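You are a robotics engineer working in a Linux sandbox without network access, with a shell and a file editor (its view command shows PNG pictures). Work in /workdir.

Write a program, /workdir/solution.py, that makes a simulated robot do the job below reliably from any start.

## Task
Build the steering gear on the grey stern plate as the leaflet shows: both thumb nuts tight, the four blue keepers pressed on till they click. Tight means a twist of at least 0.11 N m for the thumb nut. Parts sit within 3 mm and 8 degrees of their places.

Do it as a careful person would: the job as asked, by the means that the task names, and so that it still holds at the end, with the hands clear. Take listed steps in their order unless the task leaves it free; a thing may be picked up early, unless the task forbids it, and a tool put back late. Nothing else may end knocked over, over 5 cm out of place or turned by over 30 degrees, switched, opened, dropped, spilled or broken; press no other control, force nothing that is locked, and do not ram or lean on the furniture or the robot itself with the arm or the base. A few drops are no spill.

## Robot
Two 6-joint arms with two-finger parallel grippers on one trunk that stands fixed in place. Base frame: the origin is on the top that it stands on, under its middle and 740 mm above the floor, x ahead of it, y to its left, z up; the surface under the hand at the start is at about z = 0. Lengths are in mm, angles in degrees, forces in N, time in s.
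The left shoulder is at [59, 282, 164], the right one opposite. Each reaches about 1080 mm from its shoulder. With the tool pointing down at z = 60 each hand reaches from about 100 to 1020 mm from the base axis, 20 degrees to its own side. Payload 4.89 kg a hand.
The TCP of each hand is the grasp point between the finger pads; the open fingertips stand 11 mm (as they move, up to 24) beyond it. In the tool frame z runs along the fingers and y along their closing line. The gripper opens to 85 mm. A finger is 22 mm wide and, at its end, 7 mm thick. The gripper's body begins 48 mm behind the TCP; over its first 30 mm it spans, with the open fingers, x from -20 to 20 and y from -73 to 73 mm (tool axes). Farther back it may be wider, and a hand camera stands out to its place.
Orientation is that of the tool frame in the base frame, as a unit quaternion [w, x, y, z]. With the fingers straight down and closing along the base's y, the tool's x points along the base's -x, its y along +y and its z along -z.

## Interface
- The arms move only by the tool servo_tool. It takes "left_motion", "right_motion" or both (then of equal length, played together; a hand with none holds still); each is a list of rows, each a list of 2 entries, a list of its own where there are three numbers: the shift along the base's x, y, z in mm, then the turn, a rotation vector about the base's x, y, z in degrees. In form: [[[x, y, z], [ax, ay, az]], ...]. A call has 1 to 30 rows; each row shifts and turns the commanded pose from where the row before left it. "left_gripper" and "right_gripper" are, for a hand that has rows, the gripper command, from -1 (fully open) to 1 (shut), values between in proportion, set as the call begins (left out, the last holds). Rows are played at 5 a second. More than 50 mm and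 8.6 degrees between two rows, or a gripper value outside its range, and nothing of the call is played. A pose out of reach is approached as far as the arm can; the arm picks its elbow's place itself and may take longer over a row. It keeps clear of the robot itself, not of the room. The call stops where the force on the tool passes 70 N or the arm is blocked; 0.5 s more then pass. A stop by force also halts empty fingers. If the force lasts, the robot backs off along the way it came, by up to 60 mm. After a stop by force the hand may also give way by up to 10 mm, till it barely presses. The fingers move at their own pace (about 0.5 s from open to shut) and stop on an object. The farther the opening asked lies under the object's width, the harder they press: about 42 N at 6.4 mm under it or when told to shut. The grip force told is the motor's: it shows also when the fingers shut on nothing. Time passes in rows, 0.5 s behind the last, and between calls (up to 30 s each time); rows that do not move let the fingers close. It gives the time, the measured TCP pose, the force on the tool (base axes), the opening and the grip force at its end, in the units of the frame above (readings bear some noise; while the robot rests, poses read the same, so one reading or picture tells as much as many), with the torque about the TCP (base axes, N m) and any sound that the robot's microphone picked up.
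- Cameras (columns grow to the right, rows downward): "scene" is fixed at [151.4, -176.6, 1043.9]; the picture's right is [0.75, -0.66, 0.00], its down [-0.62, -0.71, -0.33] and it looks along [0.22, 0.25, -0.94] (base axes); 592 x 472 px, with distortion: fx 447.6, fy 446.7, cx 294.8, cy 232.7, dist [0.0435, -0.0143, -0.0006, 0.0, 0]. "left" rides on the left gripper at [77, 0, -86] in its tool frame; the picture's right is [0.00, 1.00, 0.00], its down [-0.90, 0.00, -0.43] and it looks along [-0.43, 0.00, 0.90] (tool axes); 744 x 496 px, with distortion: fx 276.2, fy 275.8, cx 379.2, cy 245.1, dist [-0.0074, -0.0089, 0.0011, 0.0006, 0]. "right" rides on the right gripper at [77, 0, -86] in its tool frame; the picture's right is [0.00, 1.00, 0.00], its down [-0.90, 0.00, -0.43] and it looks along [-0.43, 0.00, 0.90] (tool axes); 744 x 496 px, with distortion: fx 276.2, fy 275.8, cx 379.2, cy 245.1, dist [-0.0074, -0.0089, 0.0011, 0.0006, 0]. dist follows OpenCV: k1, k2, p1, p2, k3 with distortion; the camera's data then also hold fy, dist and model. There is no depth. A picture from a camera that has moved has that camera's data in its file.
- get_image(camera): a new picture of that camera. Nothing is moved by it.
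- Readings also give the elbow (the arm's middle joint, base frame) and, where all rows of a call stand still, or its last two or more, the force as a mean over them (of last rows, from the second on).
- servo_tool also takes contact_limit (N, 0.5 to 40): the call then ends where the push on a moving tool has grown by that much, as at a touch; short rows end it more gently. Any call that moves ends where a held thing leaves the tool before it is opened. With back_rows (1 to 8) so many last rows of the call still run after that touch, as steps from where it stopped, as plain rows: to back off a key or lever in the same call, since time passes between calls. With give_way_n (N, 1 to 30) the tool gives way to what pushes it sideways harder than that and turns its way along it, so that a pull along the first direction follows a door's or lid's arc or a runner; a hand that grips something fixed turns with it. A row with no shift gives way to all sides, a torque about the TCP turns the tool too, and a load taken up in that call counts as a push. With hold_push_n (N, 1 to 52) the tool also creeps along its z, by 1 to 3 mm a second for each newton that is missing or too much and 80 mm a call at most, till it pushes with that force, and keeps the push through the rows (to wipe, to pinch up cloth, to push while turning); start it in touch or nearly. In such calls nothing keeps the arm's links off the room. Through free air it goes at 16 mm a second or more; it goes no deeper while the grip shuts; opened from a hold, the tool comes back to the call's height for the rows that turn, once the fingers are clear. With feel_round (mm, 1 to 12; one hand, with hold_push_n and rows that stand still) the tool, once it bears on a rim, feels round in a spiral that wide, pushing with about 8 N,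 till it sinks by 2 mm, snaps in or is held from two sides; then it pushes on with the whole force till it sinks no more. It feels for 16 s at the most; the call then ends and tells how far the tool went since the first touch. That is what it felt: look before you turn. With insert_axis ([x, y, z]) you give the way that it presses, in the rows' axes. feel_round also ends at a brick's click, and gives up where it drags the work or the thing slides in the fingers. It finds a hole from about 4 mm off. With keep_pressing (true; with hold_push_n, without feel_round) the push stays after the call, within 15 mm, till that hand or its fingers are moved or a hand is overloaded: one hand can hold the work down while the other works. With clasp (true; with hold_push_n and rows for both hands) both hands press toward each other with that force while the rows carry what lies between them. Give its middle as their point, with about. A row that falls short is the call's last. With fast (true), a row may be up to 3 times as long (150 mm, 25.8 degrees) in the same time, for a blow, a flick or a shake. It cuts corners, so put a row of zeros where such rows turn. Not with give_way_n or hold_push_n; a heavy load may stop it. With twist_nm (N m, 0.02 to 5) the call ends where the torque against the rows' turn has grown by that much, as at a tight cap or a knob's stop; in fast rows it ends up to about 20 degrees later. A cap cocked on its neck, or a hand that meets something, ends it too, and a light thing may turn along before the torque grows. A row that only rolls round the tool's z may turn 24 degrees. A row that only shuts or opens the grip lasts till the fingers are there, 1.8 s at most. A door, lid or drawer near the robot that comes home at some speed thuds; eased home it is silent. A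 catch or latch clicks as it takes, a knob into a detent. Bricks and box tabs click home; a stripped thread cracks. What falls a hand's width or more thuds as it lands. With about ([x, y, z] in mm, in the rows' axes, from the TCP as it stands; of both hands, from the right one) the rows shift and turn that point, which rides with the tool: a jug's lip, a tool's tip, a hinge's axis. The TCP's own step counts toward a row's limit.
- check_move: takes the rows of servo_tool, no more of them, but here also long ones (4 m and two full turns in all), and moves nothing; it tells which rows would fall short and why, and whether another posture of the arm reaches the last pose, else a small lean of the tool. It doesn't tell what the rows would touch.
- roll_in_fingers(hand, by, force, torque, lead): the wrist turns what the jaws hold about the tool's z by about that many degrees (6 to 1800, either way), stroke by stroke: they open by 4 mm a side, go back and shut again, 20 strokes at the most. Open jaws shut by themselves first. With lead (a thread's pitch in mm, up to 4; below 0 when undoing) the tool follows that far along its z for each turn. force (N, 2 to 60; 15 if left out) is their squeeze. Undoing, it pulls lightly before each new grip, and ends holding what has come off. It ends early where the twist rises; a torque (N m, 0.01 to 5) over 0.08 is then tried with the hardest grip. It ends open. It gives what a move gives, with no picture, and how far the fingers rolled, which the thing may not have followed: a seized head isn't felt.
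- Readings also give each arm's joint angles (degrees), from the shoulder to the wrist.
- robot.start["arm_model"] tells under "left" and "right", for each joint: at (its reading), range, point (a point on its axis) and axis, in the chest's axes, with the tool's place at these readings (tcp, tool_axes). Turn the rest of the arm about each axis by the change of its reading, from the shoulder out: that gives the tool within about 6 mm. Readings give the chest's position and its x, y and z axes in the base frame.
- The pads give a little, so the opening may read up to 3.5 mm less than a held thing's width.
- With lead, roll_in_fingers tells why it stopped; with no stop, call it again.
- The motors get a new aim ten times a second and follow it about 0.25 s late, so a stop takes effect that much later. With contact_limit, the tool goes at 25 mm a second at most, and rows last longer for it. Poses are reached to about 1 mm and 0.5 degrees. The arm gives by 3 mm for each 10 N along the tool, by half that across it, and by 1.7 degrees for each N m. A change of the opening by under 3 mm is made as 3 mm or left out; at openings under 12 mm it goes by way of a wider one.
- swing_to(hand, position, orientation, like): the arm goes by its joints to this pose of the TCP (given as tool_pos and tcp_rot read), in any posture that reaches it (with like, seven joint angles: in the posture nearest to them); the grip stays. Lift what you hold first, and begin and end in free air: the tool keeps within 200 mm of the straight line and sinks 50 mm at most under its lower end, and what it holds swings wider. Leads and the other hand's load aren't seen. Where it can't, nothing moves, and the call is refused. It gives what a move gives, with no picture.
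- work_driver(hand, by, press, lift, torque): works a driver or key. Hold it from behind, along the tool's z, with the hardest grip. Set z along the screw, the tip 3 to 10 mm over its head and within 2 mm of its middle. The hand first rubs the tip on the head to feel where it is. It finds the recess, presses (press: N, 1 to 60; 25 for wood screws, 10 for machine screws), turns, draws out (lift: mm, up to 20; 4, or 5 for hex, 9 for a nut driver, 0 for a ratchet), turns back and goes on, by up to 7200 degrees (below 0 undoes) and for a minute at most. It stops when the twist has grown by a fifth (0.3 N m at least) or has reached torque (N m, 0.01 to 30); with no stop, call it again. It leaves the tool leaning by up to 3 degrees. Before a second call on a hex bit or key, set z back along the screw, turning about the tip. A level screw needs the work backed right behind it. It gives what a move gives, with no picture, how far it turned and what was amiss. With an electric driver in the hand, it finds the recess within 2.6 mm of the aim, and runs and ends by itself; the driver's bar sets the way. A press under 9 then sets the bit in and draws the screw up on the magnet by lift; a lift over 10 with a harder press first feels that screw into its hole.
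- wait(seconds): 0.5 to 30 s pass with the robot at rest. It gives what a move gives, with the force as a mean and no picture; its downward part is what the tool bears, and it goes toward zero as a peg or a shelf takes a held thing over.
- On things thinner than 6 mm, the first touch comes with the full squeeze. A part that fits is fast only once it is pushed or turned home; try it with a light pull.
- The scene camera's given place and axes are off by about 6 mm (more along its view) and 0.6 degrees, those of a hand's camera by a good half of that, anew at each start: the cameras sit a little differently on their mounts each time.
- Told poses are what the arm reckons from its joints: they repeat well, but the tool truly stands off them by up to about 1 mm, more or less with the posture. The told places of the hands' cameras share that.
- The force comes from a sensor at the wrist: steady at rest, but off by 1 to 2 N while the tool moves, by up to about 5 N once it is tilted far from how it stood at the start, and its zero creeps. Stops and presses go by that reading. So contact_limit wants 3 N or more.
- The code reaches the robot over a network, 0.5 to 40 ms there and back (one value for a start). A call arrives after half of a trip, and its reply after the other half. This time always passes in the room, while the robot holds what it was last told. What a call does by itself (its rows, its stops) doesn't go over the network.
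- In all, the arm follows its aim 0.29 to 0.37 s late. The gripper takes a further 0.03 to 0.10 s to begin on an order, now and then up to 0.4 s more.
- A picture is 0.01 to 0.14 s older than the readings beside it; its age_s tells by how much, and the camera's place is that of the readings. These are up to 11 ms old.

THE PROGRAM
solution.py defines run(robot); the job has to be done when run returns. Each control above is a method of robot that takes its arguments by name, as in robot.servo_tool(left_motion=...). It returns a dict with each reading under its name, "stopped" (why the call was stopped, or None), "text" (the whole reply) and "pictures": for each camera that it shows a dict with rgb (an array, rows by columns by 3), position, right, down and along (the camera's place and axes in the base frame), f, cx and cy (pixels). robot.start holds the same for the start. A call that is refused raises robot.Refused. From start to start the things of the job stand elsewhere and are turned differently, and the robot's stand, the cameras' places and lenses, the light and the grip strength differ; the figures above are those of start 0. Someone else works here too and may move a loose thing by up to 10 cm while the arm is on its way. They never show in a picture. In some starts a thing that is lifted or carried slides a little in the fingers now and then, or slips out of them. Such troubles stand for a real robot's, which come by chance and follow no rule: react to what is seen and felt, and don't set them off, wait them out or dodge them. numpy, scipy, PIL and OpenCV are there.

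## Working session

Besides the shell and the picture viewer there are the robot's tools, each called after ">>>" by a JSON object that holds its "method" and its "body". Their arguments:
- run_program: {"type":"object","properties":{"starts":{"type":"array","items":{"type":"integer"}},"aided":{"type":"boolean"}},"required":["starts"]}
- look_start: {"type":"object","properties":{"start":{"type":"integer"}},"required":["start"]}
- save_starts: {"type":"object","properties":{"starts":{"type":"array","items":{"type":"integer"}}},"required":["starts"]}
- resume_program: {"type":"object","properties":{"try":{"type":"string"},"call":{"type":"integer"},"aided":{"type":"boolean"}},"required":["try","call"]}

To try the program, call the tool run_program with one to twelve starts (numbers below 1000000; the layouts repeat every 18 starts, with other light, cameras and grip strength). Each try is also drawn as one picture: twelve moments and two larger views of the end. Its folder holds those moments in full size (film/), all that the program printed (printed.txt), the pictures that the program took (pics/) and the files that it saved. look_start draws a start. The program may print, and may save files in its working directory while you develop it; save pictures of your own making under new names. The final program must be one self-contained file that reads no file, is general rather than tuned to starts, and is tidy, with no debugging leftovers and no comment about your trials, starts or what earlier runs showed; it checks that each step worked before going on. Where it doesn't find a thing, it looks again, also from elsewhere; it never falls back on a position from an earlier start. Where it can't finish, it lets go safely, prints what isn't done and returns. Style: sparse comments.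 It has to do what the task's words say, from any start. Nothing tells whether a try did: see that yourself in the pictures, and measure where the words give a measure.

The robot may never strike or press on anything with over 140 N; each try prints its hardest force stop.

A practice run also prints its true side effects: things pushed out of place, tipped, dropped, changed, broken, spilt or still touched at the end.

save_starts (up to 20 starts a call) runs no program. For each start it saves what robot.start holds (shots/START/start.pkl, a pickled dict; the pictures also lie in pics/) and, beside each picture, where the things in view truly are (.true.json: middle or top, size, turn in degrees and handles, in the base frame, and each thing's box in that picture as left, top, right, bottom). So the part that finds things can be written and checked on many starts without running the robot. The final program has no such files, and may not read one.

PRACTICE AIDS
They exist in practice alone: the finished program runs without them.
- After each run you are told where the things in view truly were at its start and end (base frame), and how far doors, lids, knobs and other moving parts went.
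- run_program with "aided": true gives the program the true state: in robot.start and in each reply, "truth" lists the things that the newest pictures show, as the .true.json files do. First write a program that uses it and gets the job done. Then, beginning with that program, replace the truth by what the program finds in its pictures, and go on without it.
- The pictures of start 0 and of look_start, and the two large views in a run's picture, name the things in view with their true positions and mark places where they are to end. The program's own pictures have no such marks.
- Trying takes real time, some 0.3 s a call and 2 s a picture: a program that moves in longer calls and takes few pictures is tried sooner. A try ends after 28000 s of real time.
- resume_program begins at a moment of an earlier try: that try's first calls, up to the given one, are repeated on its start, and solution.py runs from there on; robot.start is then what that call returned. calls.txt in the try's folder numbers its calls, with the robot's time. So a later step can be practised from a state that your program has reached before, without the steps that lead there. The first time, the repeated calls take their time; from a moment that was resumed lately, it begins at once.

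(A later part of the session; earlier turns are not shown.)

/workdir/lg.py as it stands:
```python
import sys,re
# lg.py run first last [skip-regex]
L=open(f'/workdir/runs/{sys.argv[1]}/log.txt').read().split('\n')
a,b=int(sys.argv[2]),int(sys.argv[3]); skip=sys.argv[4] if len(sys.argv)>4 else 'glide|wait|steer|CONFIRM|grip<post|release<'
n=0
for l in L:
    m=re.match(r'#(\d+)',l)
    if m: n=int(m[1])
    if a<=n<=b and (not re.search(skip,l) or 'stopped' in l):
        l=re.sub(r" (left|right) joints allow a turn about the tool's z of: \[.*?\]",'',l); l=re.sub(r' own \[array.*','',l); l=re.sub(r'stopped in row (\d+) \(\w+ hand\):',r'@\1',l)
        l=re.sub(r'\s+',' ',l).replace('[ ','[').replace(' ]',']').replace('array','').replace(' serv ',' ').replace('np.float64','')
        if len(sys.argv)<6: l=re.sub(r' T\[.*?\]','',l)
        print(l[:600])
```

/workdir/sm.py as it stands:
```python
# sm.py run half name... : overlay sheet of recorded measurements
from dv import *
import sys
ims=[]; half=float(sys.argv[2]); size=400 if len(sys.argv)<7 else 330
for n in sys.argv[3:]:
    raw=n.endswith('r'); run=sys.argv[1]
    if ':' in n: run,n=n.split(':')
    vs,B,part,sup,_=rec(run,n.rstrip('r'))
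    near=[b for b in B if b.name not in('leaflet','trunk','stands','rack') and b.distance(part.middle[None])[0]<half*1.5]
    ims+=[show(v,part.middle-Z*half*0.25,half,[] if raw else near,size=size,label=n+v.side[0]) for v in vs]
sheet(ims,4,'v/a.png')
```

```bash
cd /workdir; grep -n "PRINT\|PICK" runs/015_start7/log.txt | cut -c1-170; grep -n "roll<" runs/015_start7/log.txt | sed -E "s/(left|right) joints allow.*//" | cut -c1-200 | awk 'NR<8 || (NR>38 && NR<90)' | sed -E 's/ +/ /g; s/serv roll<screw//'
```

```text
59:PICK servo at [-134.7  -407.98    0.31] left lean 0/0 score 0.99 tip [ 0.  0. 23.] to [-100.   40.   12.] cpu 69
76:PRINT the left arm didn't arrive: stopped in row 5 (left hand): the held thing left the tool; the commanded pose is now the measured one
95:PICK servo at [-184.61 -383.14    0.55] left lean 0/0 score 0.96 tip [ 0.  0. 23.] to [-100.   40.   12.] cpu 75
144:PRINT servo 0.82 0.29 0.3 0.23
145:PICK nut at [-221.03  -84.28    0.2 ] right lean 1/0 score 0.89 tip [ 0.  0. 11.] to [-100.   -1.   52.] cpu 80
247:PRINT nut 0.82 0.55 1.6 -0.35
248:PICK nut at [-121.07 -241.15    9.16] left lean 37/50 score 0.04 tip [-1.94  0.   12.76] to [ -30.92 -310.59    2.67] cpu 83
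284:PICK nut at [ -32.8  -309.89   -0.31] right lean 2/0 score 0.89 tip [ 0.  0. 11.] to [-100.   81.   52.] cpu 94
354:PRINT nut 0.91 4.43 1.2 -4.03
355:PICK bush at [ 146.8  -284.38   -1.25] right lean 1/0 score 0.80 tip [ 0.   0.  20.3] to [ 0.  50.  35.6] cpu 98
394:PRINT bush 0.87 0.73 0.4 -0.08
395:PICK bush at [-152.9    19.79    0.17] left lean 0/0 score 0.78 tip [ 0.   0.  20.3] to [  0.  -50.   35.6] cpu 102
434:PRINT bush 0.82 0.35 1.2 0.23
435:PICK red tiller at [147.48 150.06   6.56] left lean 40/50 score -0.28 tip [ 0.    2.16 10.71] to [-0.2  49.48 64.  ] cpu 105
527:PRINT the red tiller doesn't go in
549:PICK red tiller at [148.74 157.66   6.44] left lean 50/40 score -0.09 tip [0.   4.07 7.52] to [-0.18 49.48 64.  ] cpu 113
588:PRINT red tiller 0.84 0.25 0.5 -0.08
589:PICK green tiller at [ -26.8  -118.8    30.68] right lean 10/10 score 0.82 tip [-1.    0.    3.22] to [ -0.06 -50.31  64.  ] cpu 118
630:PRINT green tiller 0.83 0.49 3.2 0.35
631:PICK horn at [  55.04 -281.13   -0.58] right lean 1/0 score 0.90 tip [0.  0.  5.7] to [-99.95  26.08  64.  ] cpu 122
669:PRINT horn 0.91 0.16 1.1 -0.11
670:PICK tie bar at [167.58   3.97  -0.18] left lean 1/0 score 0.56 tip [0. 0. 0.] to [-40.87  -0.68  68.5 ] cpu 126
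714:PRINT tie bar 0.94 0.72 1.4 -0.5
715:PICK drag link at [89.8   1.28 12.13] right lean 2/0 score 0.73 tip [-10.   0.  -1.] to [-70.47 -12.79  68.5 ] cpu 129
757:PRINT drag link 0.91 1.58 2.2 -1.56
758:PICK keeper at [237.05 210.12  -0.76] left lean 2/0 score 0.89 tip [0.  0.  3.6] to [-40.55  49.77  73.22] cpu 133
810:PRINT keeper 0.34 5.27 0.3 -3.93
811:PICK keeper at [ 124.61 -176.84   -0.89] right lean 0/0 score 0.86 tip [0.  0.  3.6] to [-41.64 -49.81  73.15] cpu 137
864:PRINT keeper 0.9 0.86 2.2 -0.74
865:PICK keeper at [127.56 -70.69  -0.52] left lean 1/0 score 0.85 tip [0.  0.  3.6] to [-71.8  -48.49  73.29] cpu 140
920:PRINT keeper 0.87 1.72 1.6 -1.68
921:PICK keeper at [-166.81 -244.28    0.84] left lean 1/0 score 0.82 tip [0.  0.  3.6] to [-69.44  25.77  73.34] cpu 143
973:PRINT keeper 0.45 2.62 1.0 0.78
178:#289 361s r  p[-100.68 -1.51 90.72] F[-0.5 0.2 0.3] T[-0.01 -0.08 -0.01] g31.6/0.1 
179:#290 365s r  p[-99.98 -2. 90.32] F[ 0. -0.2 0.6] T[-0.02 -0.12 0. ] g20.3/1.2 stopped in row 6 (right hand): the held thing left the tool 
180:#291 367s r  p[-100.07 -1.9 91.22] F[-0.5 0.1 0.2] T[-0.01 -0.06 0.01] g31.3/0.1 
181:#292 373s r  p[-99.17 -0.8 91.51] F[ 1.3 3.4 -0.2] T[ 0.16 -0.2 0.01] g20.3/44.9 
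182:#293 375s r  p[-99.77 -2.1 91.02] F[-0.6 -0.2 0.2] T[ 0.07 -0.08 0.01] g31.6/0.1 
183:#294 377s r  p[-99.88 -2.1 90.22] F[0.1 0.1 0.2] T[ 0.03 -0.11 0.03] g20.3/1.9 stopped in row 6 (right hand): the held thing left the tool 
184:#295 379s r  p[-99.87 -2. 91.22] F[-0.9 0.4 0.5] T[-0.04 -0.12 0.01] g31.3/0.0 
216:#327 470s r  p[-98.98 -1. 91.11] F[-0.5 0. -0.2] T[ 0.01 -0.06 -0.01] g31.6/0.0 
217:#328 473s r  p[-99.28 -1.2 90.82] F[-0.3 -0.4 0.4] T[ 0.06 -0.07 0.02] g21.5/9.7 
218:#329 475s r  p[-99.18 -1.4 91.11] F[-0.7 0. 0.3] T[ 0. -0.1 0. ] g31.3/0.0 
219:#330 477s r  p[-99.38 -1.2 90.72] F[-0.6 0. 0.5] T[-0.03 -0.04 0. ] g20.9/1.8 
220:#331 479s r  p[-99.38 -1.4 90.92] F[-0.2 -0.2 0.2] T[ 0.05 -0.01 0.01] g30.7/0.0 
221:#332 481s r  p[-99.18 -1. 90.71] F[-0.3 0.1 0.1] T[-0.01 -0.06 0.01] g20.3/2.6 
222:#333 483s r  p[-99.28 -1.2 91.02] F[-0.5 -0.2 -0.1] T[ 0.03 -0.07 -0.01] g31.3/0.0 
223:#334 486s r  p[-99.18 -0.9 90.51] F[-0.7 -0.3 0.3] T[ 0.02 -0.1 0.01] g22.0/7.5 stopped in row 6 (right hand): the held thing left the tool 
224:#335 488s r  p[-99.28 -1. 90.72] F[-0.7 0.4 -0.1] T[-0.05 -0.1 0.01] g30.4/0.0 
225:#336 494s r  p[-99.18 -0.9 90.61] F[-0.4 0.1 -0.2] T[ 0.01 -0.06 0.01] g21.5/44.6 
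226:#337 496s r  p[-99.18 -0.8 90.61] F[-0.4 0.1 0. ] T[ 0.02 -0.06 -0.01] g30.4/0.1 
227:#338 498s r  p[-99.18 -0.8 90.41] F[-0.2 -0.2 0.3] T[ 0.02 -0.09 0. ] g20.9/3.8 
228:#339 500s r  p[-99.28 -1. 91.02] F[-0.6 0.1 0. ] T[ 0. -0.07 -0.01] g31.6/0.1 
229:#340 502s r  p[-99.18 -0.8 90.61] F[-0.7 -0.3 2.4] T[-0.03 -0.09 -0.01] g20.9/4.0 stopped in row 6 (right hand): the held thing left the tool 
230:#341 504s r  p[-99.28 -1.1 90.72] F[-0.6 -0.1 0.1] T[ 0.04 -0.08 -0.01] g31.6/0.0 
231:#342 511s r  p[-99.28 -1. 90.72] F[-0.5 0.2 0.4] T[-0.02 -0.07 0.02] g21.5/44.8 
232:#343 513s r  p[-99.08 -0.9 90.81] F[-0.5 -0.1 0. ] T[ 0.03 -0.05 0.01] g31.3/0.0 
233:#344 515s r  p[-99.18 -0.8 90.81] F[-0.5 -1.3 2.5] T[0. 0.01 0.01] g22.0/11.9 
234:#345 517s r  p[-99.28 -1.1 90.62] F[-0.5 0.2 -0.3] T[-0.03 -0.06 0. ] g31.3/0.0 
235:#346 519s r  p[-99.28 -1.1 90.52] F[ 0.1 -0.1 0.5] T[ 0.03 -0.04 -0.01] g21.5/6.1 stopped in row 6 (right hand): the torque grew by the amount asked 
236:#347 521s r  p[-99.18 -1.2 91.21] F[-0.5 -0.2 0.1] T[ 0.06 -0.08 -0.01] g31.3/0.0 
237:#348 527s r  p[-99.27 -1.2 91.32] F[-0.5 0.1 0.3] T[ 0. -0.09 -0.09] g22.0/44.9 stopped in row 17 (right hand): the torque grew by the amount asked 
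238:#349 529s r  p[-99.18 -1.2 91.21] F[-0.5 0.3 0.1] T[-0.03 -0.06 0. ] g30.7/0.0 
239:#350 531s r  p[-99.27 -1.2 91.32] F[-0.5 0.2 -0.2] T[ 0. -0.05 -0.13] g20.3/44.8 stopped in row 7 (right hand): the torque grew by the amount asked 
317:#450 676s r  p[-99.49 80.5 91.08] F[-0.4 0. -0.1] T[ 0.03 -0.05 0.01] g31.3/0.1 
318:#451 680s r  p[-99.19 81. 90.58] F[-0.6 0. 3.1] T[ 0. -0.04 0.02] g21.5/9.2 
319:#452 683s r  p[-99.69 81.3 90.68] F[-0.3 0.3 -0.1] T[-0.03 -0.05 0.01] g31.3/0.0 
320:#453 688s r  p[-99.39 81.3 89.68] F[0. 0. 0.1] T[ 0.02 -0.02 0.02] g20.9/2.1 
321:#454 691s r  p[-99.39 81.4 90.48] F[-0.9 0. 0.1] T[ 0.01 -0.12 0. ] g30.7/0.1 
322:#455 693s r  p[-99.29 80.9 90.28] F[-0.5 0.2 -0.1] T[-0.04 -0.04 0.01] g20.3/2.1 stopped in row 5 (right hand): the held thing left the tool 
323:#456 695s r  p[-99.49 81. 91.08] F[-0.2 0.1 -0.1] T[ 0.01 -0.01 -0.01] g31.3/0.0 
324:#457 701s r  p[-99.49 81.1 91.08] F[-0.9 -0.2 0.4] T[ 0.03 -0.1 0.01] g22.0/45.1 
325:#458 703s r  p[-99.49 81. 90.88] F[-0.3 0. -0.2] T[ 0.02 -0.04 0. ] g30.7/0.1 
326:#459 707s r  p[-99.39 80.9 90.38] F[-0.4 -0.2 0.5] T[ 0.04 -0.07 0.01] g21.5/6.0 
327:#460 710s r  p[-99.19 81. 91.08] F[-0.6 0.3 0.2] T[-0.01 -0.08 -0.01] g31.3/0.1 
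328:#461 716s r  p[-99.29 81. 89.98] F[-0.1 0.7 0.3] T[-0.04 -0.02 0.01] g20.9/1.4 
329:#462 719s r  p[-99.29 81.3 90.38] F[-0.5 0.1 0. ] T[ 0. -0.05 0.01] g30.4/0.0 
330:#463 722s r  p[-99.29 81. 89.88] F[-0.6 0.3 0.2] T[ 0.02 -0.13 -0.02] g21.2/6.3 
331:#464 725s r  p[-99.19 81.1 90.68] F[-0.4 0. -0.1] T[ 0.01 -0.06 -0.02] g30.7/0.0 
332:#465 729s r  p[-99.19 81. 90.08] F[-0.2 0.6 0.1] T[-0.03 -0.07 0. ] g22.0/7.1 
333:#466 733s r  p[-99.19 81.1 90.78] F[-0.6 0.1 0. ] T[ 0.01 -0.08 -0.01] g30.4/0.2 
334:#467 737s r  p[-99.19 81.1 90.08] F[-0.3 0.5 0.4] T[-0.05 -0.07 0.02] g21.2/6.2 
335:#468 740s r  p[-99.19 81.1 90.88] F[ 0. -0.1 0.2] T[ 0.03 0.01 -0.01] g30.7/0.1 
336:#469 744s r  p[-99.39 81.3 89.88] F[-0.1 0.5 0.2] T[ 0.01 -0.06 0.03] g20.3/2.3 
337:#470 747s r  p[-99.39 81.2 90.48] F[-0.4 0.2 0.1] T[-0.01 -0.07 0. ] g31.3/0.1 
338:#471 750s r  p[-99.39 81. 89.98] F[-0.4 0.6 0.5] T[-0.04 -0.02 0.06] g22.0/11.1 stopped in row 11 (right hand): the held thing left the tool 
339:#472 754s r  p[-99.39 81. 90.38] F[-0.3 -0.1 0.1] T[ 0.03 -0.05 -0.01] g31.6/0.1 
340:#473 755s r  p[-99.49 80.8 91.18] F[-0.4 0.2 0.1] T[ 0. -0.02 -0.12] g20.3/44.8 stopped in row 4 (right hand): the torque grew by the amount asked 
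341:#474 756s r  p[-99.49 80.8 91.08] F[-0.4 0.1 0. ] T[ 0. -0.06 -0.01] g31.6/0.1 
342:#475 758s r  p[-99.49 80.8 91.18] F[-0.7 0.3 -0.1] T[-0.01 -0.09 -0.11] g20.3/45.0 stopped in row 4 (right hand): the torque grew by the amount asked 
343:#476 759s r  p[-99.49 80.8 91.08] F[-0.7 0. 0.2] T[ 0.02 -0.09 0.01] g31.6/0.0 
```

View /workdir/runs/015_start7/film.png

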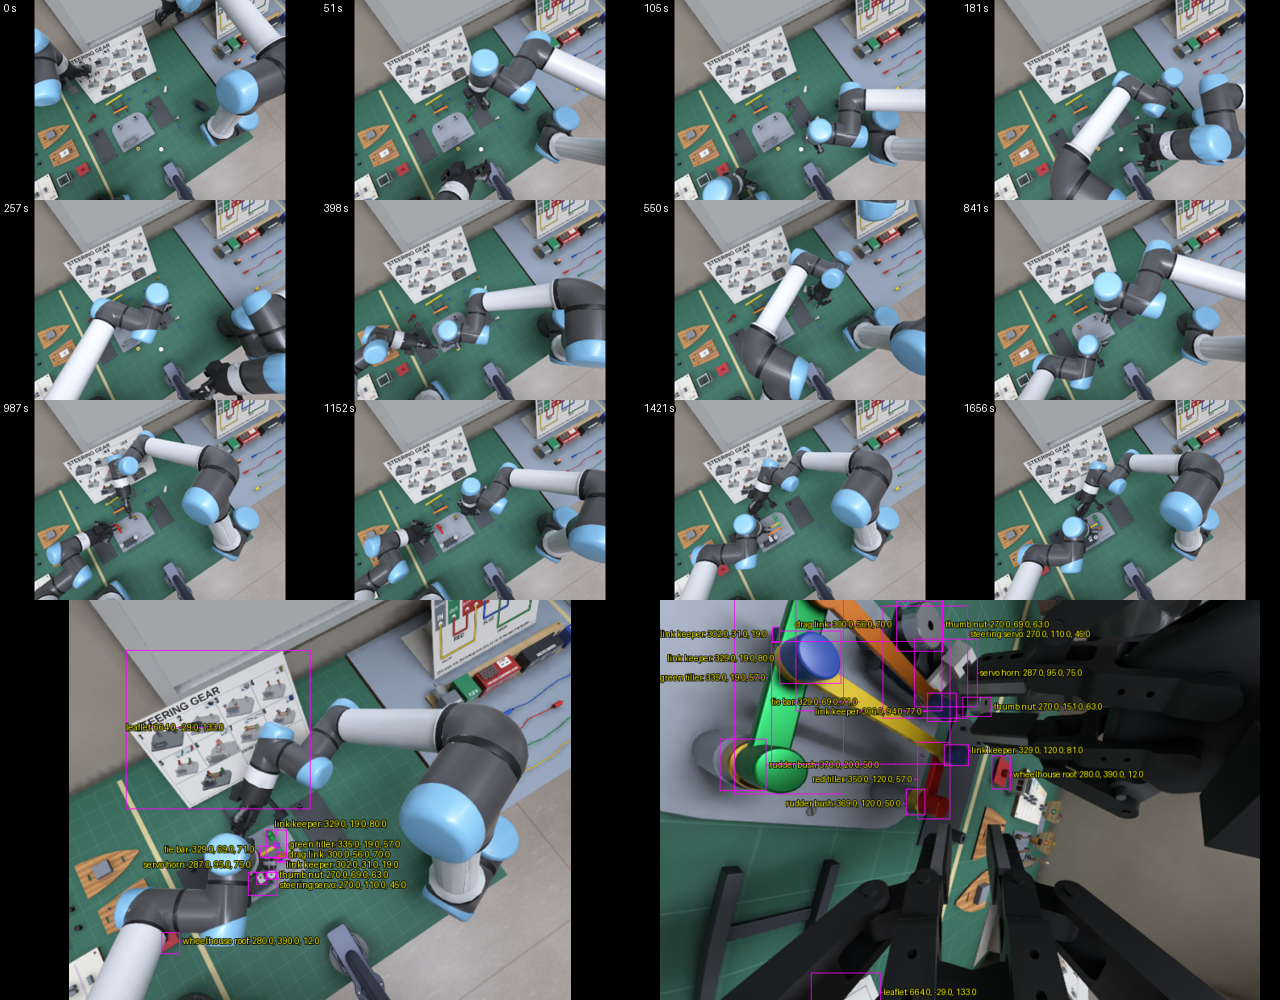

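```bash
cd /workdir && for s in 0 1 3 4; do echo "== $s"; grep "roll<" runs/015_start$s/log.txt | grep -v "g3[01]\.[0-9]/0\.[0-9]" | sed -E "s/(left|right) joints allow.*//; s/ +/ /g; s/serv roll<screw//; s/stopped in row ([0-9]+) \((left|right) hand\): the/@\1/; s/held thing left the tool/LEFT/; s/torque grew by the amount asked/TW/; s/F\[.*T\[ ?[^ ]+ +[^ ]+ +/Tz /; s/p\[ ?[^ ]+ +[^ ]+ +/z/" | tail -22 | awk '{printf "%s | ", $0} END {print ""}' | sed 's/#[0-9]* //g'; done; python3 lg.py 015_start0 505 524 xxx | cut -c1-200
```

```text
== 0
406s r  z90.24] Tz -0.01] g20.4/2.6 @5 TW  | 414s r  z91.04] Tz -0.02] g21.8/41.8  | 418s r  z90.64] Tz 0. ] g20.7/3.0  | 422s r  z90.14] Tz -0.05] g20.7/4.0 @5 TW  | 428s r  z91.14] Tz -0.13] g22.1/42.0 @12 TW  | 431s r  z91.04] Tz -0.12] g20.4/41.5 @4 TW  | 434s r  z91.04] Tz -0.15] g20.4/41.7 @4 TW  | 501s r  z89.64] Tz 0. ] g20.4/1.8  | 508s r  z90.24] Tz 0.01] g20.4/3.8 @12 LEFT  | 518s r  z91.14] Tz 0. ] g21.8/42.1  | 523s r  z90.44] Tz 0. ] g22.1/8.2  | 528s r  z91.04] Tz -0.03] g20.4/2.8 @5 TW  | 537s r  z90.54] Tz 0. ] g20.4/42.1  | 542s r  z89.94] Tz -0.03] g22.1/6.7 @7 LEFT  | 551s r  z90.84] Tz 0. ] g20.4/41.4  | 557s r  z90.34] Tz -0.03] g22.1/15.6 @9 TW  | 566s r  z91.24] Tz 0. ] g20.4/41.7  | 571s r  z89.74] Tz 0. ] g20.4/2.2 @8 LEFT  | 580s r  z91.14] Tz -0.01] g20.7/42.3  | 586s r  z90.54] Tz -0.01] g20.4/3.6  | 593s r  z89.95] Tz -0.03] g20.4/1.6 @9 LEFT  | 602s r  z91.05] Tz 0.01] g21.8/41.7  | 
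== 1
492s r  z90.72] Tz 0.02] g21.2/3.0  | 496s r  z90.42] Tz 0.03] g22.0/3.7  | 500s r  z89.72] Tz 0.03] g22.0/4.7 @5 LEFT  | 506s r  z90.62] Tz 0. ] g20.8/24.9 @8 TW  | 510s r  z90.52] Tz -0.11] g20.4/25.2 @8 TW  | 514s r  z90.52] Tz -0.11] g20.4/24.9 @8 TW  | 518s r  z90.62] Tz -0.14] g20.4/25.1 @9 TW  | 585s l  z90.3 ] Tz 0.01] g20.4/1.8 @5 LEFT  | 594s l  z90.7 ] Tz 0.01] g22.0/24.8  | 600s l  z89.7 ] Tz 0.02] g21.2/2.4  | 605s l  z90.1 ] Tz 0.01] g20.4/6.2 @4 TW  | 613s l  z90.6 ] Tz 0.03] g21.6/24.8  | 620s l  z90.3 ] Tz 0.01] g22.0/4.9  | 628s l  z90.1 ] Tz 0.04] g20.4/2.7  | 635s l  z90.5 ] Tz -0.02] g20.4/1.7 @6 LEFT  | 644s l  z90.8 ] Tz 0.02] g20.4/25.4  | 650s l  z89.8 ] Tz -0.01] g20.8/2.0 @12 LEFT  | 660s l  z90.8 ] Tz 0.02] g21.6/25.1  | 667s l  z90.1 ] Tz 0. ] g22.0/5.7  | 674s l  z89.8 ] Tz 0.02] g21.2/3.6  | 681s l  z89.7 ] Tz 0.02] g20.8/1.5  | 686s l  z90. ] Tz 0.01] g20.4/1.5 @5 LEFT  | 
== 3
424s r  z90.91] Tz -0.12] g22.1/39.6 @6 TW  | 426s r  z91.01] Tz -0.07] g21.2/39.4 @4 TW  | 429s r  z91.01] Tz -0.04] g21.2/39.9 @4 TW  | 431s r  z91.11] Tz -0.01] g20.7/39.8 @3 TW  | 434s r  z91.11] Tz -0.01] g20.7/40.3 @3 TW  | 436s r  z91.11] Tz 0. ] g20.7/40.1 @2 TW  | 439s r  z91.11] Tz -0.14] g20.5/39.6 @3 TW  | 503s l  z90.49] Tz 0.02] g20.5/1.8 @5 LEFT  | 512s l  z91.19] Tz 0.02] g22.1/39.8  | 519s l  z90.49] Tz 0.04] g20.5/1.9  | 524s l  z90.29] Tz 0.03] g20.7/1.0 @6 LEFT  | 533s l  z91.39] Tz 0.02] g20.5/39.4  | 537s l  z90.59] Tz 0. ] g20.5/2.1 @5 LEFT  | 545s l  z90.99] Tz 0.04] g21.2/40.1  | 552s l  z90.38] Tz 0.03] g22.1/5.9  | 558s l  z90.38] Tz 0.02] g21.6/5.7  | 566s l  z89.99] Tz 0.04] g20.7/1.3  | 572s l  z90.39] Tz -0.01] g21.2/5.6  | 580s l  z90.68] Tz 0.02] g22.1/5.9  | 587s l  z89.99] Tz 0.02] g20.7/3.2  | 593s l  z90.18] Tz 0.05] g20.7/4.1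 @11 TW  | 598s l  z90.98] Tz -0.04] g22.1/39.8 @6 TW  | 
== 4
471s r  z90.01] Tz 0.04] g20.4/1.6 @5 LEFT  | 480s r  z91.01] Tz 0.02] g21.8/30.8  | 484s r  z90.41] Tz 0.04] g21.8/5.1  | 488s r  z90.41] Tz 0.03] g20.4/3.2 @6 TW  | 495s r  z91.41] Tz -0.09] g21.8/31.0 @11 TW  | 498s r  z91.21] Tz 0.02] g20.7/30.3 @3 TW  | 500s r  z91.31] Tz -0.11] g20.4/30.7 @4 TW  | 562s r  z90.36] Tz 0.03] g20.7/3.9 @11 TW  | 572s r  z91.06] Tz 0.04] g20.4/30.6  | 576s r  z90.16] Tz 0.03] g20.4/2.0 @5 LEFT  | 584s r  z91.26] Tz 0.04] g21.5/30.9  | 590s r  z90.35] Tz 0.04] g21.8/5.5  | 598s r  z90.05] Tz 0.04] g20.7/2.3  | 603s r  z90.36] Tz 0.04] g20.4/2.0 @5 LEFT  | 611s r  z91.26] Tz 0.05] g21.5/31.0  | 617s r  z90.55] Tz 0.04] g21.8/5.9  | 625s r  z90.35] Tz 0.03] g21.1/3.9  | 630s r  z90.36] Tz 0.04] g20.4/1.3 @5 LEFT  | 639s r  z91.16] Tz 0.02] g20.4/31.1  | 644s r  z90.05] Tz 0.03] g20.4/2.3  | 649s r  z90.26] Tz 0.05] g20.4/6.6 @5 LEFT  | 658s r  z90.85] Tz 0.04] g21.5/31.1  | 
#505 760s l glide<pick p[-99.87 80.09 119.91] F[-0.1 -0.2 0.7] g30.9/0.1 
#506 762s l wait pick<pick p[-99.87 80.09 120.21] F[0. -0.1 0.6] g30.9/0.1 
CONFIRM keep 0.79/56 d0.8 *nut 0.83/141 d0.5
#508 763s l glide<pick p[-99.79 79.9 114.5] F[-0.4 0.4 0.2] g30.9/0.0 
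#509 765s l feel<pick p[-100.27 80.53 91.41] F[-0.7 -0.2 0.3] g30.9/0.0 
#510 766s l feel<pick p[-99.48 79.93 87.4] F[-0.8 0. 0.9] g30.9/0.1 
#511 767s l grip<pick p[-99.38 79.93 87.6] F[-0.2 0.8 1.1] g20.4/41.8 
#512 768s l glide<pick p[-99.38 80.03 87.6] F[4.6 -3.1 -17.1] g20.4/41.9 
#513 769s l wait glide<pick p[-99.38 80.03 87.6] F[4.5 -2.9 -17.1] g20.4/42.3 
PRINT the left arm didn't arrive: None
#514 770s l wait recover<build p[-99.38 80.03 87.6] F[4.9 -2.7 -17.4] g20.4/42.0 
#515 772s l recover<build p[-99.55 80.38 126.7] F[-0.5 -0.2 -0.6] g0.0/34.1 @4 the held thing left the tool
#516 773s r wait recover<build p[-207.94 -343.46 196.] F[0.5 0.4 -0.6] g0.0/33.9 
#517 774s r recover<build p[-207.94 -343.46 196.] F[0.6 0.7 -0.5] g0.0/33.9 
#519 778s l glide<travel p[137.06 214.46 62.55] F[0. 0.1 0.8] g0.0/34.1 
#520 779s l feel<lay_down p[136.51 214.38 45.55] F[-0.3 0.2 0.7] g0.0/33.7 
#521 783s l feel<lay_down p[136.96 214.2 31.65] F[-0.8 0.1 0.2] g0.0/34.1 
#522 784s l grip<release p[136.96 214.2 31.65] F[-0.6 0.1 0.3] g30.9/0.1 
#523 785s l release<lay_down p[136.7 214.08 43.85] F[-0.2 -0.3 -0.2] g30.9/0.0 
#524 786s l release<lay_down p[137.38 213.56 66.75] F[-0.4 0.3 -0.5] g30.9/0.0 
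```

```bash
cd /workdir && sed -n '758,973p' runs/015_start7/log.txt | grep -E "click_home|MEASURE|feel<tap|PRINT|fit_part" | sed -E "s/(left|right) joints allow[^]]*\]//; s/ own .*//; s/ +/ /g; s/serv //; s/T\[[^]]*\]//; s/click_home<fit_part//; s/array//g; s/np.float64//g" | cut -c1-210
```

```text
MEASURE m64 keeper 0.86 at [-40.13 51.32 97.12] moved [0.08 1.48 0.32] [ 1.45 0.96 -0.04] tilt 1.8 sup [(([-0.05, 48.68, 63.3 ]), (-1.5))]
MEASURE m65 keeper 0.84 at [-40.26 50.43 86.6 ] moved [0.35 0.37 0.01] [ 0.35 0.55 -0.01] tilt 0.9 sup [(([-0.07, 48.6 , 63.23]), (-1.4))]
#976 1429s l feel<tap_in p[-40.57 48.8 106.94] F[-0.4 0.1 1.2]  g13.6/45.2 
#977 1430s l  p[-40.58 48.8 104.84] F[0.2 0.4 0.7]  g13.6/44.7 
#978 1431s l  p[-40.69 49. 102.94] F[ 0. -0.1 0.7]  g13.6/45.0 
#979 1432s l  p[-40.7 49. 101.84] F[-0.1 0. 1. ]  g13.6/44.9 
#980 1433s l  p[-40.9 48.8 100.64] F[-1.4 -0.2 3.7]  g13.6/45.0 
#981 1434s l  p[-41.3 48.7 100.34] F[-2.3 -0.3 5. ]  g13.6/45.1 
#982 1435s l  p[-41.41 48.3 99.14] F[-4.1 -1.2 8.3]  g13.6/45.0 
#983 1436s l  p[-41.11 48.41 98.24] F[-5.9 -0.5 10.2]  g13.6/44.8 heard: snap
#984 1437s l  p[-41.41 48.11 98.04] F[-4.9 -1.4 12.2]  g13.6/44.5 
#985 1438s l  p[-41.81 47.9 97.44] F[-9.2 0.3 18.1]  g13.6/44.8 
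#986 1439s l  p[-42.11 47.5 97.05] F[-10.2 0.1 20.2]  g13.6/45.0 
#987 1440s l  p[-42.52 47.5 96.45] F[-12.6 -0.9 22.9]  g13.6/45.2 
#988 1441s l  p[-43.62 47.8 95.45] F[-14.2 0.4 25. ]  g13.6/45.0 
#989 1442s l  p[-44.13 47.4 94.65] F[-16.3 0.3 26.6]  g13.6/44.6 
#990 1443s l  p[-44.33 47.5 93.66] F[-19.7 -0.2 30.5]  g13.6/44.3 
#991 1444s l  p[-44.43 47.2 92.56] F[-19.9 -0.3 31.9]  g13.6/44.6 
#992 1445s l  p[-44.54 47. 91.96] F[-18. -1.1 33.8]  g13.6/45.5 
#993 1446s l fit_part<build p[-44.23 46.8 93.65] F[-0.2 0.5 5.7]  g13.6/45.1 
#995 1449s l release<fit_part p[-44.18 47.19 104.15] F[ 0.4 -0.4 0.3]  g23.2/0.0 
#996 1450s l release<fit_part p[-45.28 48.27 127.26] F[ 0. -0.1 -0.1]  g23.2/0.1 
MEASURE m66 keeper 0.34 at [-41.07 50.54 69.3 ] moved [-0.99 0.77 -3.93] [-0.27 -0.2 0.06] tilt 0.3 sup [(([-1.25, 50.48, 63.39]), (5.2))]
PRINT keeper 0.34 5.27 0.3 -3.93
MEASURE m69 keeper 0.88 at [-42.22 -49.57 98.38] moved [-0.45 -0.13 1.24] [ 0.05 -0.82 -0.11] tilt 0.8 sup [(([ -1.14, -49.81, 63.94]), (2.6))]
MEASURE m70 keeper 0.84 at [-41.28 -51.54 85.82] moved [ 0.45 -0.09 -0.26] [-0.46 0.36 0. ] tilt 0.6 sup [(([ -1.12, -50.03, 64.05]), (2.4))]
#1035 1499s r feel<tap_in p[-41.48 -52.07 105.91] F[-0.4 0.4 -0.2]  g13.6/44.8 
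#1036 1500s r  p[-41.48 -52.16 104.11] F[-0.1 0.4 -0.1]  g13.6/45.2 
#1037 1501s r  p[-41.49 -52.26 103.11] F[-0.3 0.5 0.1]  g13.6/44.7 
#1038 1502s r  p[-41.6 -52.06 101.11] F[0.1 0.2 0.3]  g13.6/45.2 
#1039 1503s r  p[-41.7 -52.06 100.01] F[-0.4 0.1 2.3]  g13.6/44.8 
#1040 1504s r  p[-41.91 -52.26 99.51] F[-1.2 0.3 4.2]  g13.6/45.1 
#1041 1505s r  p[-42.01 -51.96 98.71] F[-1.5 0.2 5.9]  g13.6/44.9 
#1042 1506s r  p[-42.02 -51.36 97.52] F[-1.6 -0.2 8.1]  g13.6/44.8 
#1043 1507s r  p[-41.62 -51.36 97.41] F[-3.9 0.3 10.1]  g13.6/44.9 
#1044 1508s r  p[-42.02 -51.06 96.92] F[-4. -1. 14.6]  g13.6/44.7 
#1045 1509s r  p[-42.12 -51.26 96.62] F[-5.2 0.4 17.3]  g13.6/44.9 
#1046 1510s r  p[-42.22 -50.96 96.42] F[-7.1 -0.4 20.3]  g13.6/44.8 
#1047 1511s r  p[-42.62 -51.06 96.02] F[-6.8 0.1 21.7]  g13.6/44.9 
#1048 1512s r  p[-42.83 -50.66 95.32] F[-8. -0.2 26.4]  g13.6/45.1 
#1049 1513s r  p[-42.83 -50.76 94.92] F[-11.3 0.1 29.5]  g13.9/44.4 heard: snap
#1050 1514s r  p[-42.83 -50.66 94.32] F[-11.7 -0.1 32. ]  g13.9/45.2 
#1051 1515s r  p[-42.94 -50.56 93.82] F[-11.9 -0.1 34.2]  g13.9/44.7 
#1052 1516s r fit_part<build p[-42.33 -50.26 96.02] F[ 0. -0.1 5.5]  g13.9/44.8 
#1054 1519s r release<fit_part p[-42.48 -50.47 105.62] F[-0.3 0.7 -1. ]  g23.2/0.1 
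#1055 1520s r release<fit_part p[-42.58 -51.19 128.72] F[-0.2 0.1 -1.1]  g23.5/0.0 
MEASURE m71 keeper 0.9 at [-41.67 -49.44 72.42] moved [ 0.19 1.94 -0.74] [-0.28 -2.19 0.07] tilt 2.2 sup [(([ -1.09, -50.14, 64.14]), (-1.0))]
PRINT keeper 0.9 0.86 2.2 -0.74
MEASURE m74 keeper 0.86 at [-71.55 -45.59 98.39] moved [-0.06 2.47 0.67] [ 4.25 3.84 -0.05] tilt 5.7 sup [(([ -0.99, -50.05, 64.12]), (-1.0))]
MEASURE m75 keeper 0.85 at [-71.4 -48.81 86.8 ] moved [-0.06 -0.21 0.05] [-3.65 -3.29 -0. ] tilt 4.9 sup [(([ -0.97, -50.19, 64.29]), (-1.0))]
MEASURE m76 keeper 0.84 at [-71.64 -48.27 86.4 ] moved [-0.01 0.15 0.11] [-0.61 -0.42 0. ] tilt 0.8 sup [(([ -0.89, -50.28, 64.31]), (-1.2))]
#1097 1569s l feel<tap_in p[-71.62 -51.08 106.7 ] F[ 0.3 -0.3 1.1]  g13.6/45.1 
#1098 1570s l  p[-71.42 -51.28 105.9 ] F[0.3 0.2 0.9]  g13.6/44.9 
#1099 1571s l  p[-71.73 -51.08 104. ] F[-0.1 0.7 1.6]  g13.6/45.0 
#1100 1572s l  p[-72.24 -51.18 102.61] F[ 0.5 -0.2 0.6]  g13.6/45.2 
#1101 1573s l  p[-71.85 -51.37 100.5 ] F[1. 0. 1.2]  g13.6/45.1 
#1102 1574s l  p[-72.05 -51.37 98.81] F[0.5 0. 1.5]  g13.6/44.4 
#1103 1575s l  p[-72.46 -51.27 98.31] F[-0.1 0.2 3. ]  g13.6/45.0 
#1104 1576s l  p[-72.36 -51.37 96.61] F[-2. 0.2 5.2]  g13.6/44.9 
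#1105 1577s l  p[-72.57 -50.87 96.21] F[-2.7 0.1 5.6]  g13.6/44.6 
#1106 1578s l  p[-72.47 -51.27 95.31] F[-5. 0.4 7.6]  g13.6/45.0 
#1107 1579s l  p[-72.87 -51.37 94.41] F[-6. 0.7 10. ]  g13.6/45.7 
#1108 1580s l  p[-73.08 -51.47 93.71] F[-6.6 0.9 12.6]  g13.6/44.8 
#1109 1581s l  p[-73.48 -51.37 92.71] F[-7. 1. 15.3]  g13.6/45.0 
#1110 1582s l  p[-73.68 -51.57 92.31] F[-6.9 1.1 16.2]  g13.6/45.5 
#1111 1583s l  p[-73.59 -51.67 91.51] F[-9.5 0.4 21.5]  g13.6/45.0 
#1112 1584s l  p[-73.59 -52.07 91.11] F[-9.6 0.2 22.7]  g13.6/44.6 
#1113 1585s l  p[-73.79 -51.87 90.61] F[-10.3 0.5 24.8]  g13.6/44.7 
#1114 1586s l fit_part<build p[-73.48 -51.77 93.71] F[-0.2 -0.1 8.1]  g13.6/44.7 
#1116 1589s l release<fit_part p[-73.24 -52.08 102.41] F[ 0.2 -0.1 0.1]  g23.2/0.0 
#1117 1590s l release<fit_part p[-73.33 -52. 126.11] F[0.3 0.4 0. ]  g23.2/0.0 
MEASURE m77 keeper 0.87 at [-71.85 -50.12 71.61] moved [-0.21 -1.26 -1.68] [ 0.53 -1.46 0.07] tilt 1.6 sup [(([ -0.74, -49.95, 64.17]), (0.3))]
PRINT keeper 0.87 1.72 1.6 -1.68
MEASURE m80 keeper 0.85 at [-69.58 27.96 97.45] moved [-0.19 1.71 0.28] [ 0.43 0.23 -0. ] tilt 0.5 sup [(([-99.94, 25.86, 64.25]), (-0.4))]
MEASURE m81 keeper 0.84 at [-69.23 25.26 85.8 ] moved [ 0.31 0.05 -0.44] [ 0.92 0.51 -0.01] tilt 1.0 sup [(([-100.01, 25.85, 64.29]), (-0.0))]
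#1155 1633s l feel<tap_in p[-69.41 24.43 107.95] F[ 0. -0.1 0.7]  g13.6/45.0 
#1156 1634s l  p[-69.52 24.73 106.05] F[0.2 0. 0.9]  g13.6/44.9 
#1157 1635s l  p[-69.52 24.63 104.85] F[0. 0. 0.8]  g13.6/44.7 
#1158 1636s l  p[-69.63 24.73 102.75] F[ 0.5 -0.1 0.9]  g13.6/44.6 
#1159 1637s l  p[-69.04 24.53 101.55] F[ 0.7 -0.1 2.8]  g13.6/44.8 
#1160 1638s l  p[-69.14 24.23 100.95] F[2.9 0. 3.9]  g13.6/44.8 
#1161 1640s l  p[-69.14 24.43 99.85] F[ 3. -0.1 4.9]  g13.6/45.1 
#1162 1640s l  p[-68.95 24.43 98.85] F[3.9 0.9 6.2]  g13.6/44.7 
#1163 1642s l  p[-68.65 24.14 98.05] F[ 3.2 1.7 10. ]  g13.6/44.9 
#1164 1642s l  p[-68.55 24.34 97.25] F[ 1.8 1. 12.4]  g13.6/45.2 
#1165 1644s l  p[-68.26 24.14 96.75] F[ 2.4 2.6 15.2]  g13.6/44.4 
#1166 1645s l  p[-68.26 24.24 96.45] F[ 4.3 2. 15.2]  g13.6/44.4 
#1167 1646s l  p[-68.06 24.34 95.25] F[ 3.5 2.7 17.4]  g13.6/44.9 
#1168 1647s l  p[-67.77 24.14 93.94] F[ 4.4 2.3 17. ]  g13.6/44.5 
#1169 1648s l  p[-67.08 24.04 92.24] F[ 4.6 2.9 16.3]  g13.6/45.0 
#1170 1649s l  p[-67.29 24.45 89.54] F[ 6.9 0.8 10.4]  g13.6/44.5 
#1171 1650s l  p[-66.4 23.85 87.44] F[ 9.3 0.4 12. ]  g13.6/44.8 
#1172 1650s l fit_part<build p[-65.89 23.75 88.14] F[ 1.3 -0.1 2.1]  g13.6/45.1 
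#1174 1653s l release<fit_part p[-66.44 24.04 99.24] F[-0.1 0.9 0.1]  g22.3/0.0 
#1175 1654s l release<fit_part p[-67.44 24.62 122.24] F[-0.1 0.3 -0.4]  g22.3/0.0 
MEASURE m82 keeper 0.45 at [-69.21 26.13 74.11] moved [0.03 0.45 0.78] [-0.38 -0.94 0.27] tilt 1.0 sup [(([-99.76, 25.26, 64.22]), (-2.7))]
PRINT keeper 0.45 2.62 1.0 0.78
```

```bash
cd /workdir && grep -h -o "serv [a-z_<]* .*heard.*" runs/015_start*/log.txt | sed -E 's/p\[.*\/[0-9.]+//; s/(left|right) joints allow[^]]*\]//' | sort | uniq -c | sort -rn | head; ls runs/015_start7 | grep -v pkl; sed -n '936,945p' runs/015_start7/calls.txt | cut -c1-150; grep -n "^#93[0-9]\|^#94[0-3]" runs/015_start7/log.txt | cut -c1-80; python3 sm.py 015_start7 45 m61r m66r m77r m82r
```

```text
      2 serv click_home<fit_part    heard: snap
calls.txt
film
film.png
log.txt
pics
printed.txt
solution.py
936 1378.2 s servo_tool
937 1379.5 s servo_tool
938 1380.5 s servo_tool
939 1381.5 s wait
940 1381.5 s get_image
941 1382.5 s wait
942 1382.5 s get_image
943 1386.0 s servo_tool
944 1386.0 s check_move
945 1392.3 s servo_tool
745:#930 1369s r serv glide<steer p[-70.86 -23.94 102.57] F[-0.3 -0.1 -0.3] T[ 0
746:#931 1371s r serv feel<tap_in p[-70.39 -23.83  97.97] F[0.8 0.4 0.7] T[ 0.01
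747:#932 1373s r serv hook_on<fit_part p[-70.58 -22.34 100.77] F[-0.1  0.  -0.5]
748:#933 1374s r serv feel<push_home p[-70.82 -22.43  91.67] F[-0.2  0.3 -0.1] T
749:#934 1376s r serv feel<push_home p[-70.53 -21.83  90.07] F[-0.2  0.2  0.9] T
750:#935 1377s r serv fit_part<build p[-70.53 -21.73  90.17] F[-0.2  0.   1.1] T
751:#936 1378s r serv grip<release p[-70.53 -21.73  90.07] F[-0.2  0.2  0. ] T[ 
752:#937 1380s r serv release<fit_part p[-70.87 -22.14 101.97] F[-0.5  0.  -0.9]
753:#938 1380s r serv release<fit_part p[-70.57 -21.96 125.27] F[-0.5  0.3 -1.3]
754:#939 1382s l wait measure<measure p[-39.96  73.99 124.86] F[ 2.9  0.1 -2.5] 
755:#941 1382s r wait measure<measure p[-70.67 -22.06 125.07] F[-0.6  0.4 -1.2] 
759:#943 1386s l serv grip<pick p[-39.96  73.99 124.86] F[ 2.8  0.  -2.6] T[-0.0
```

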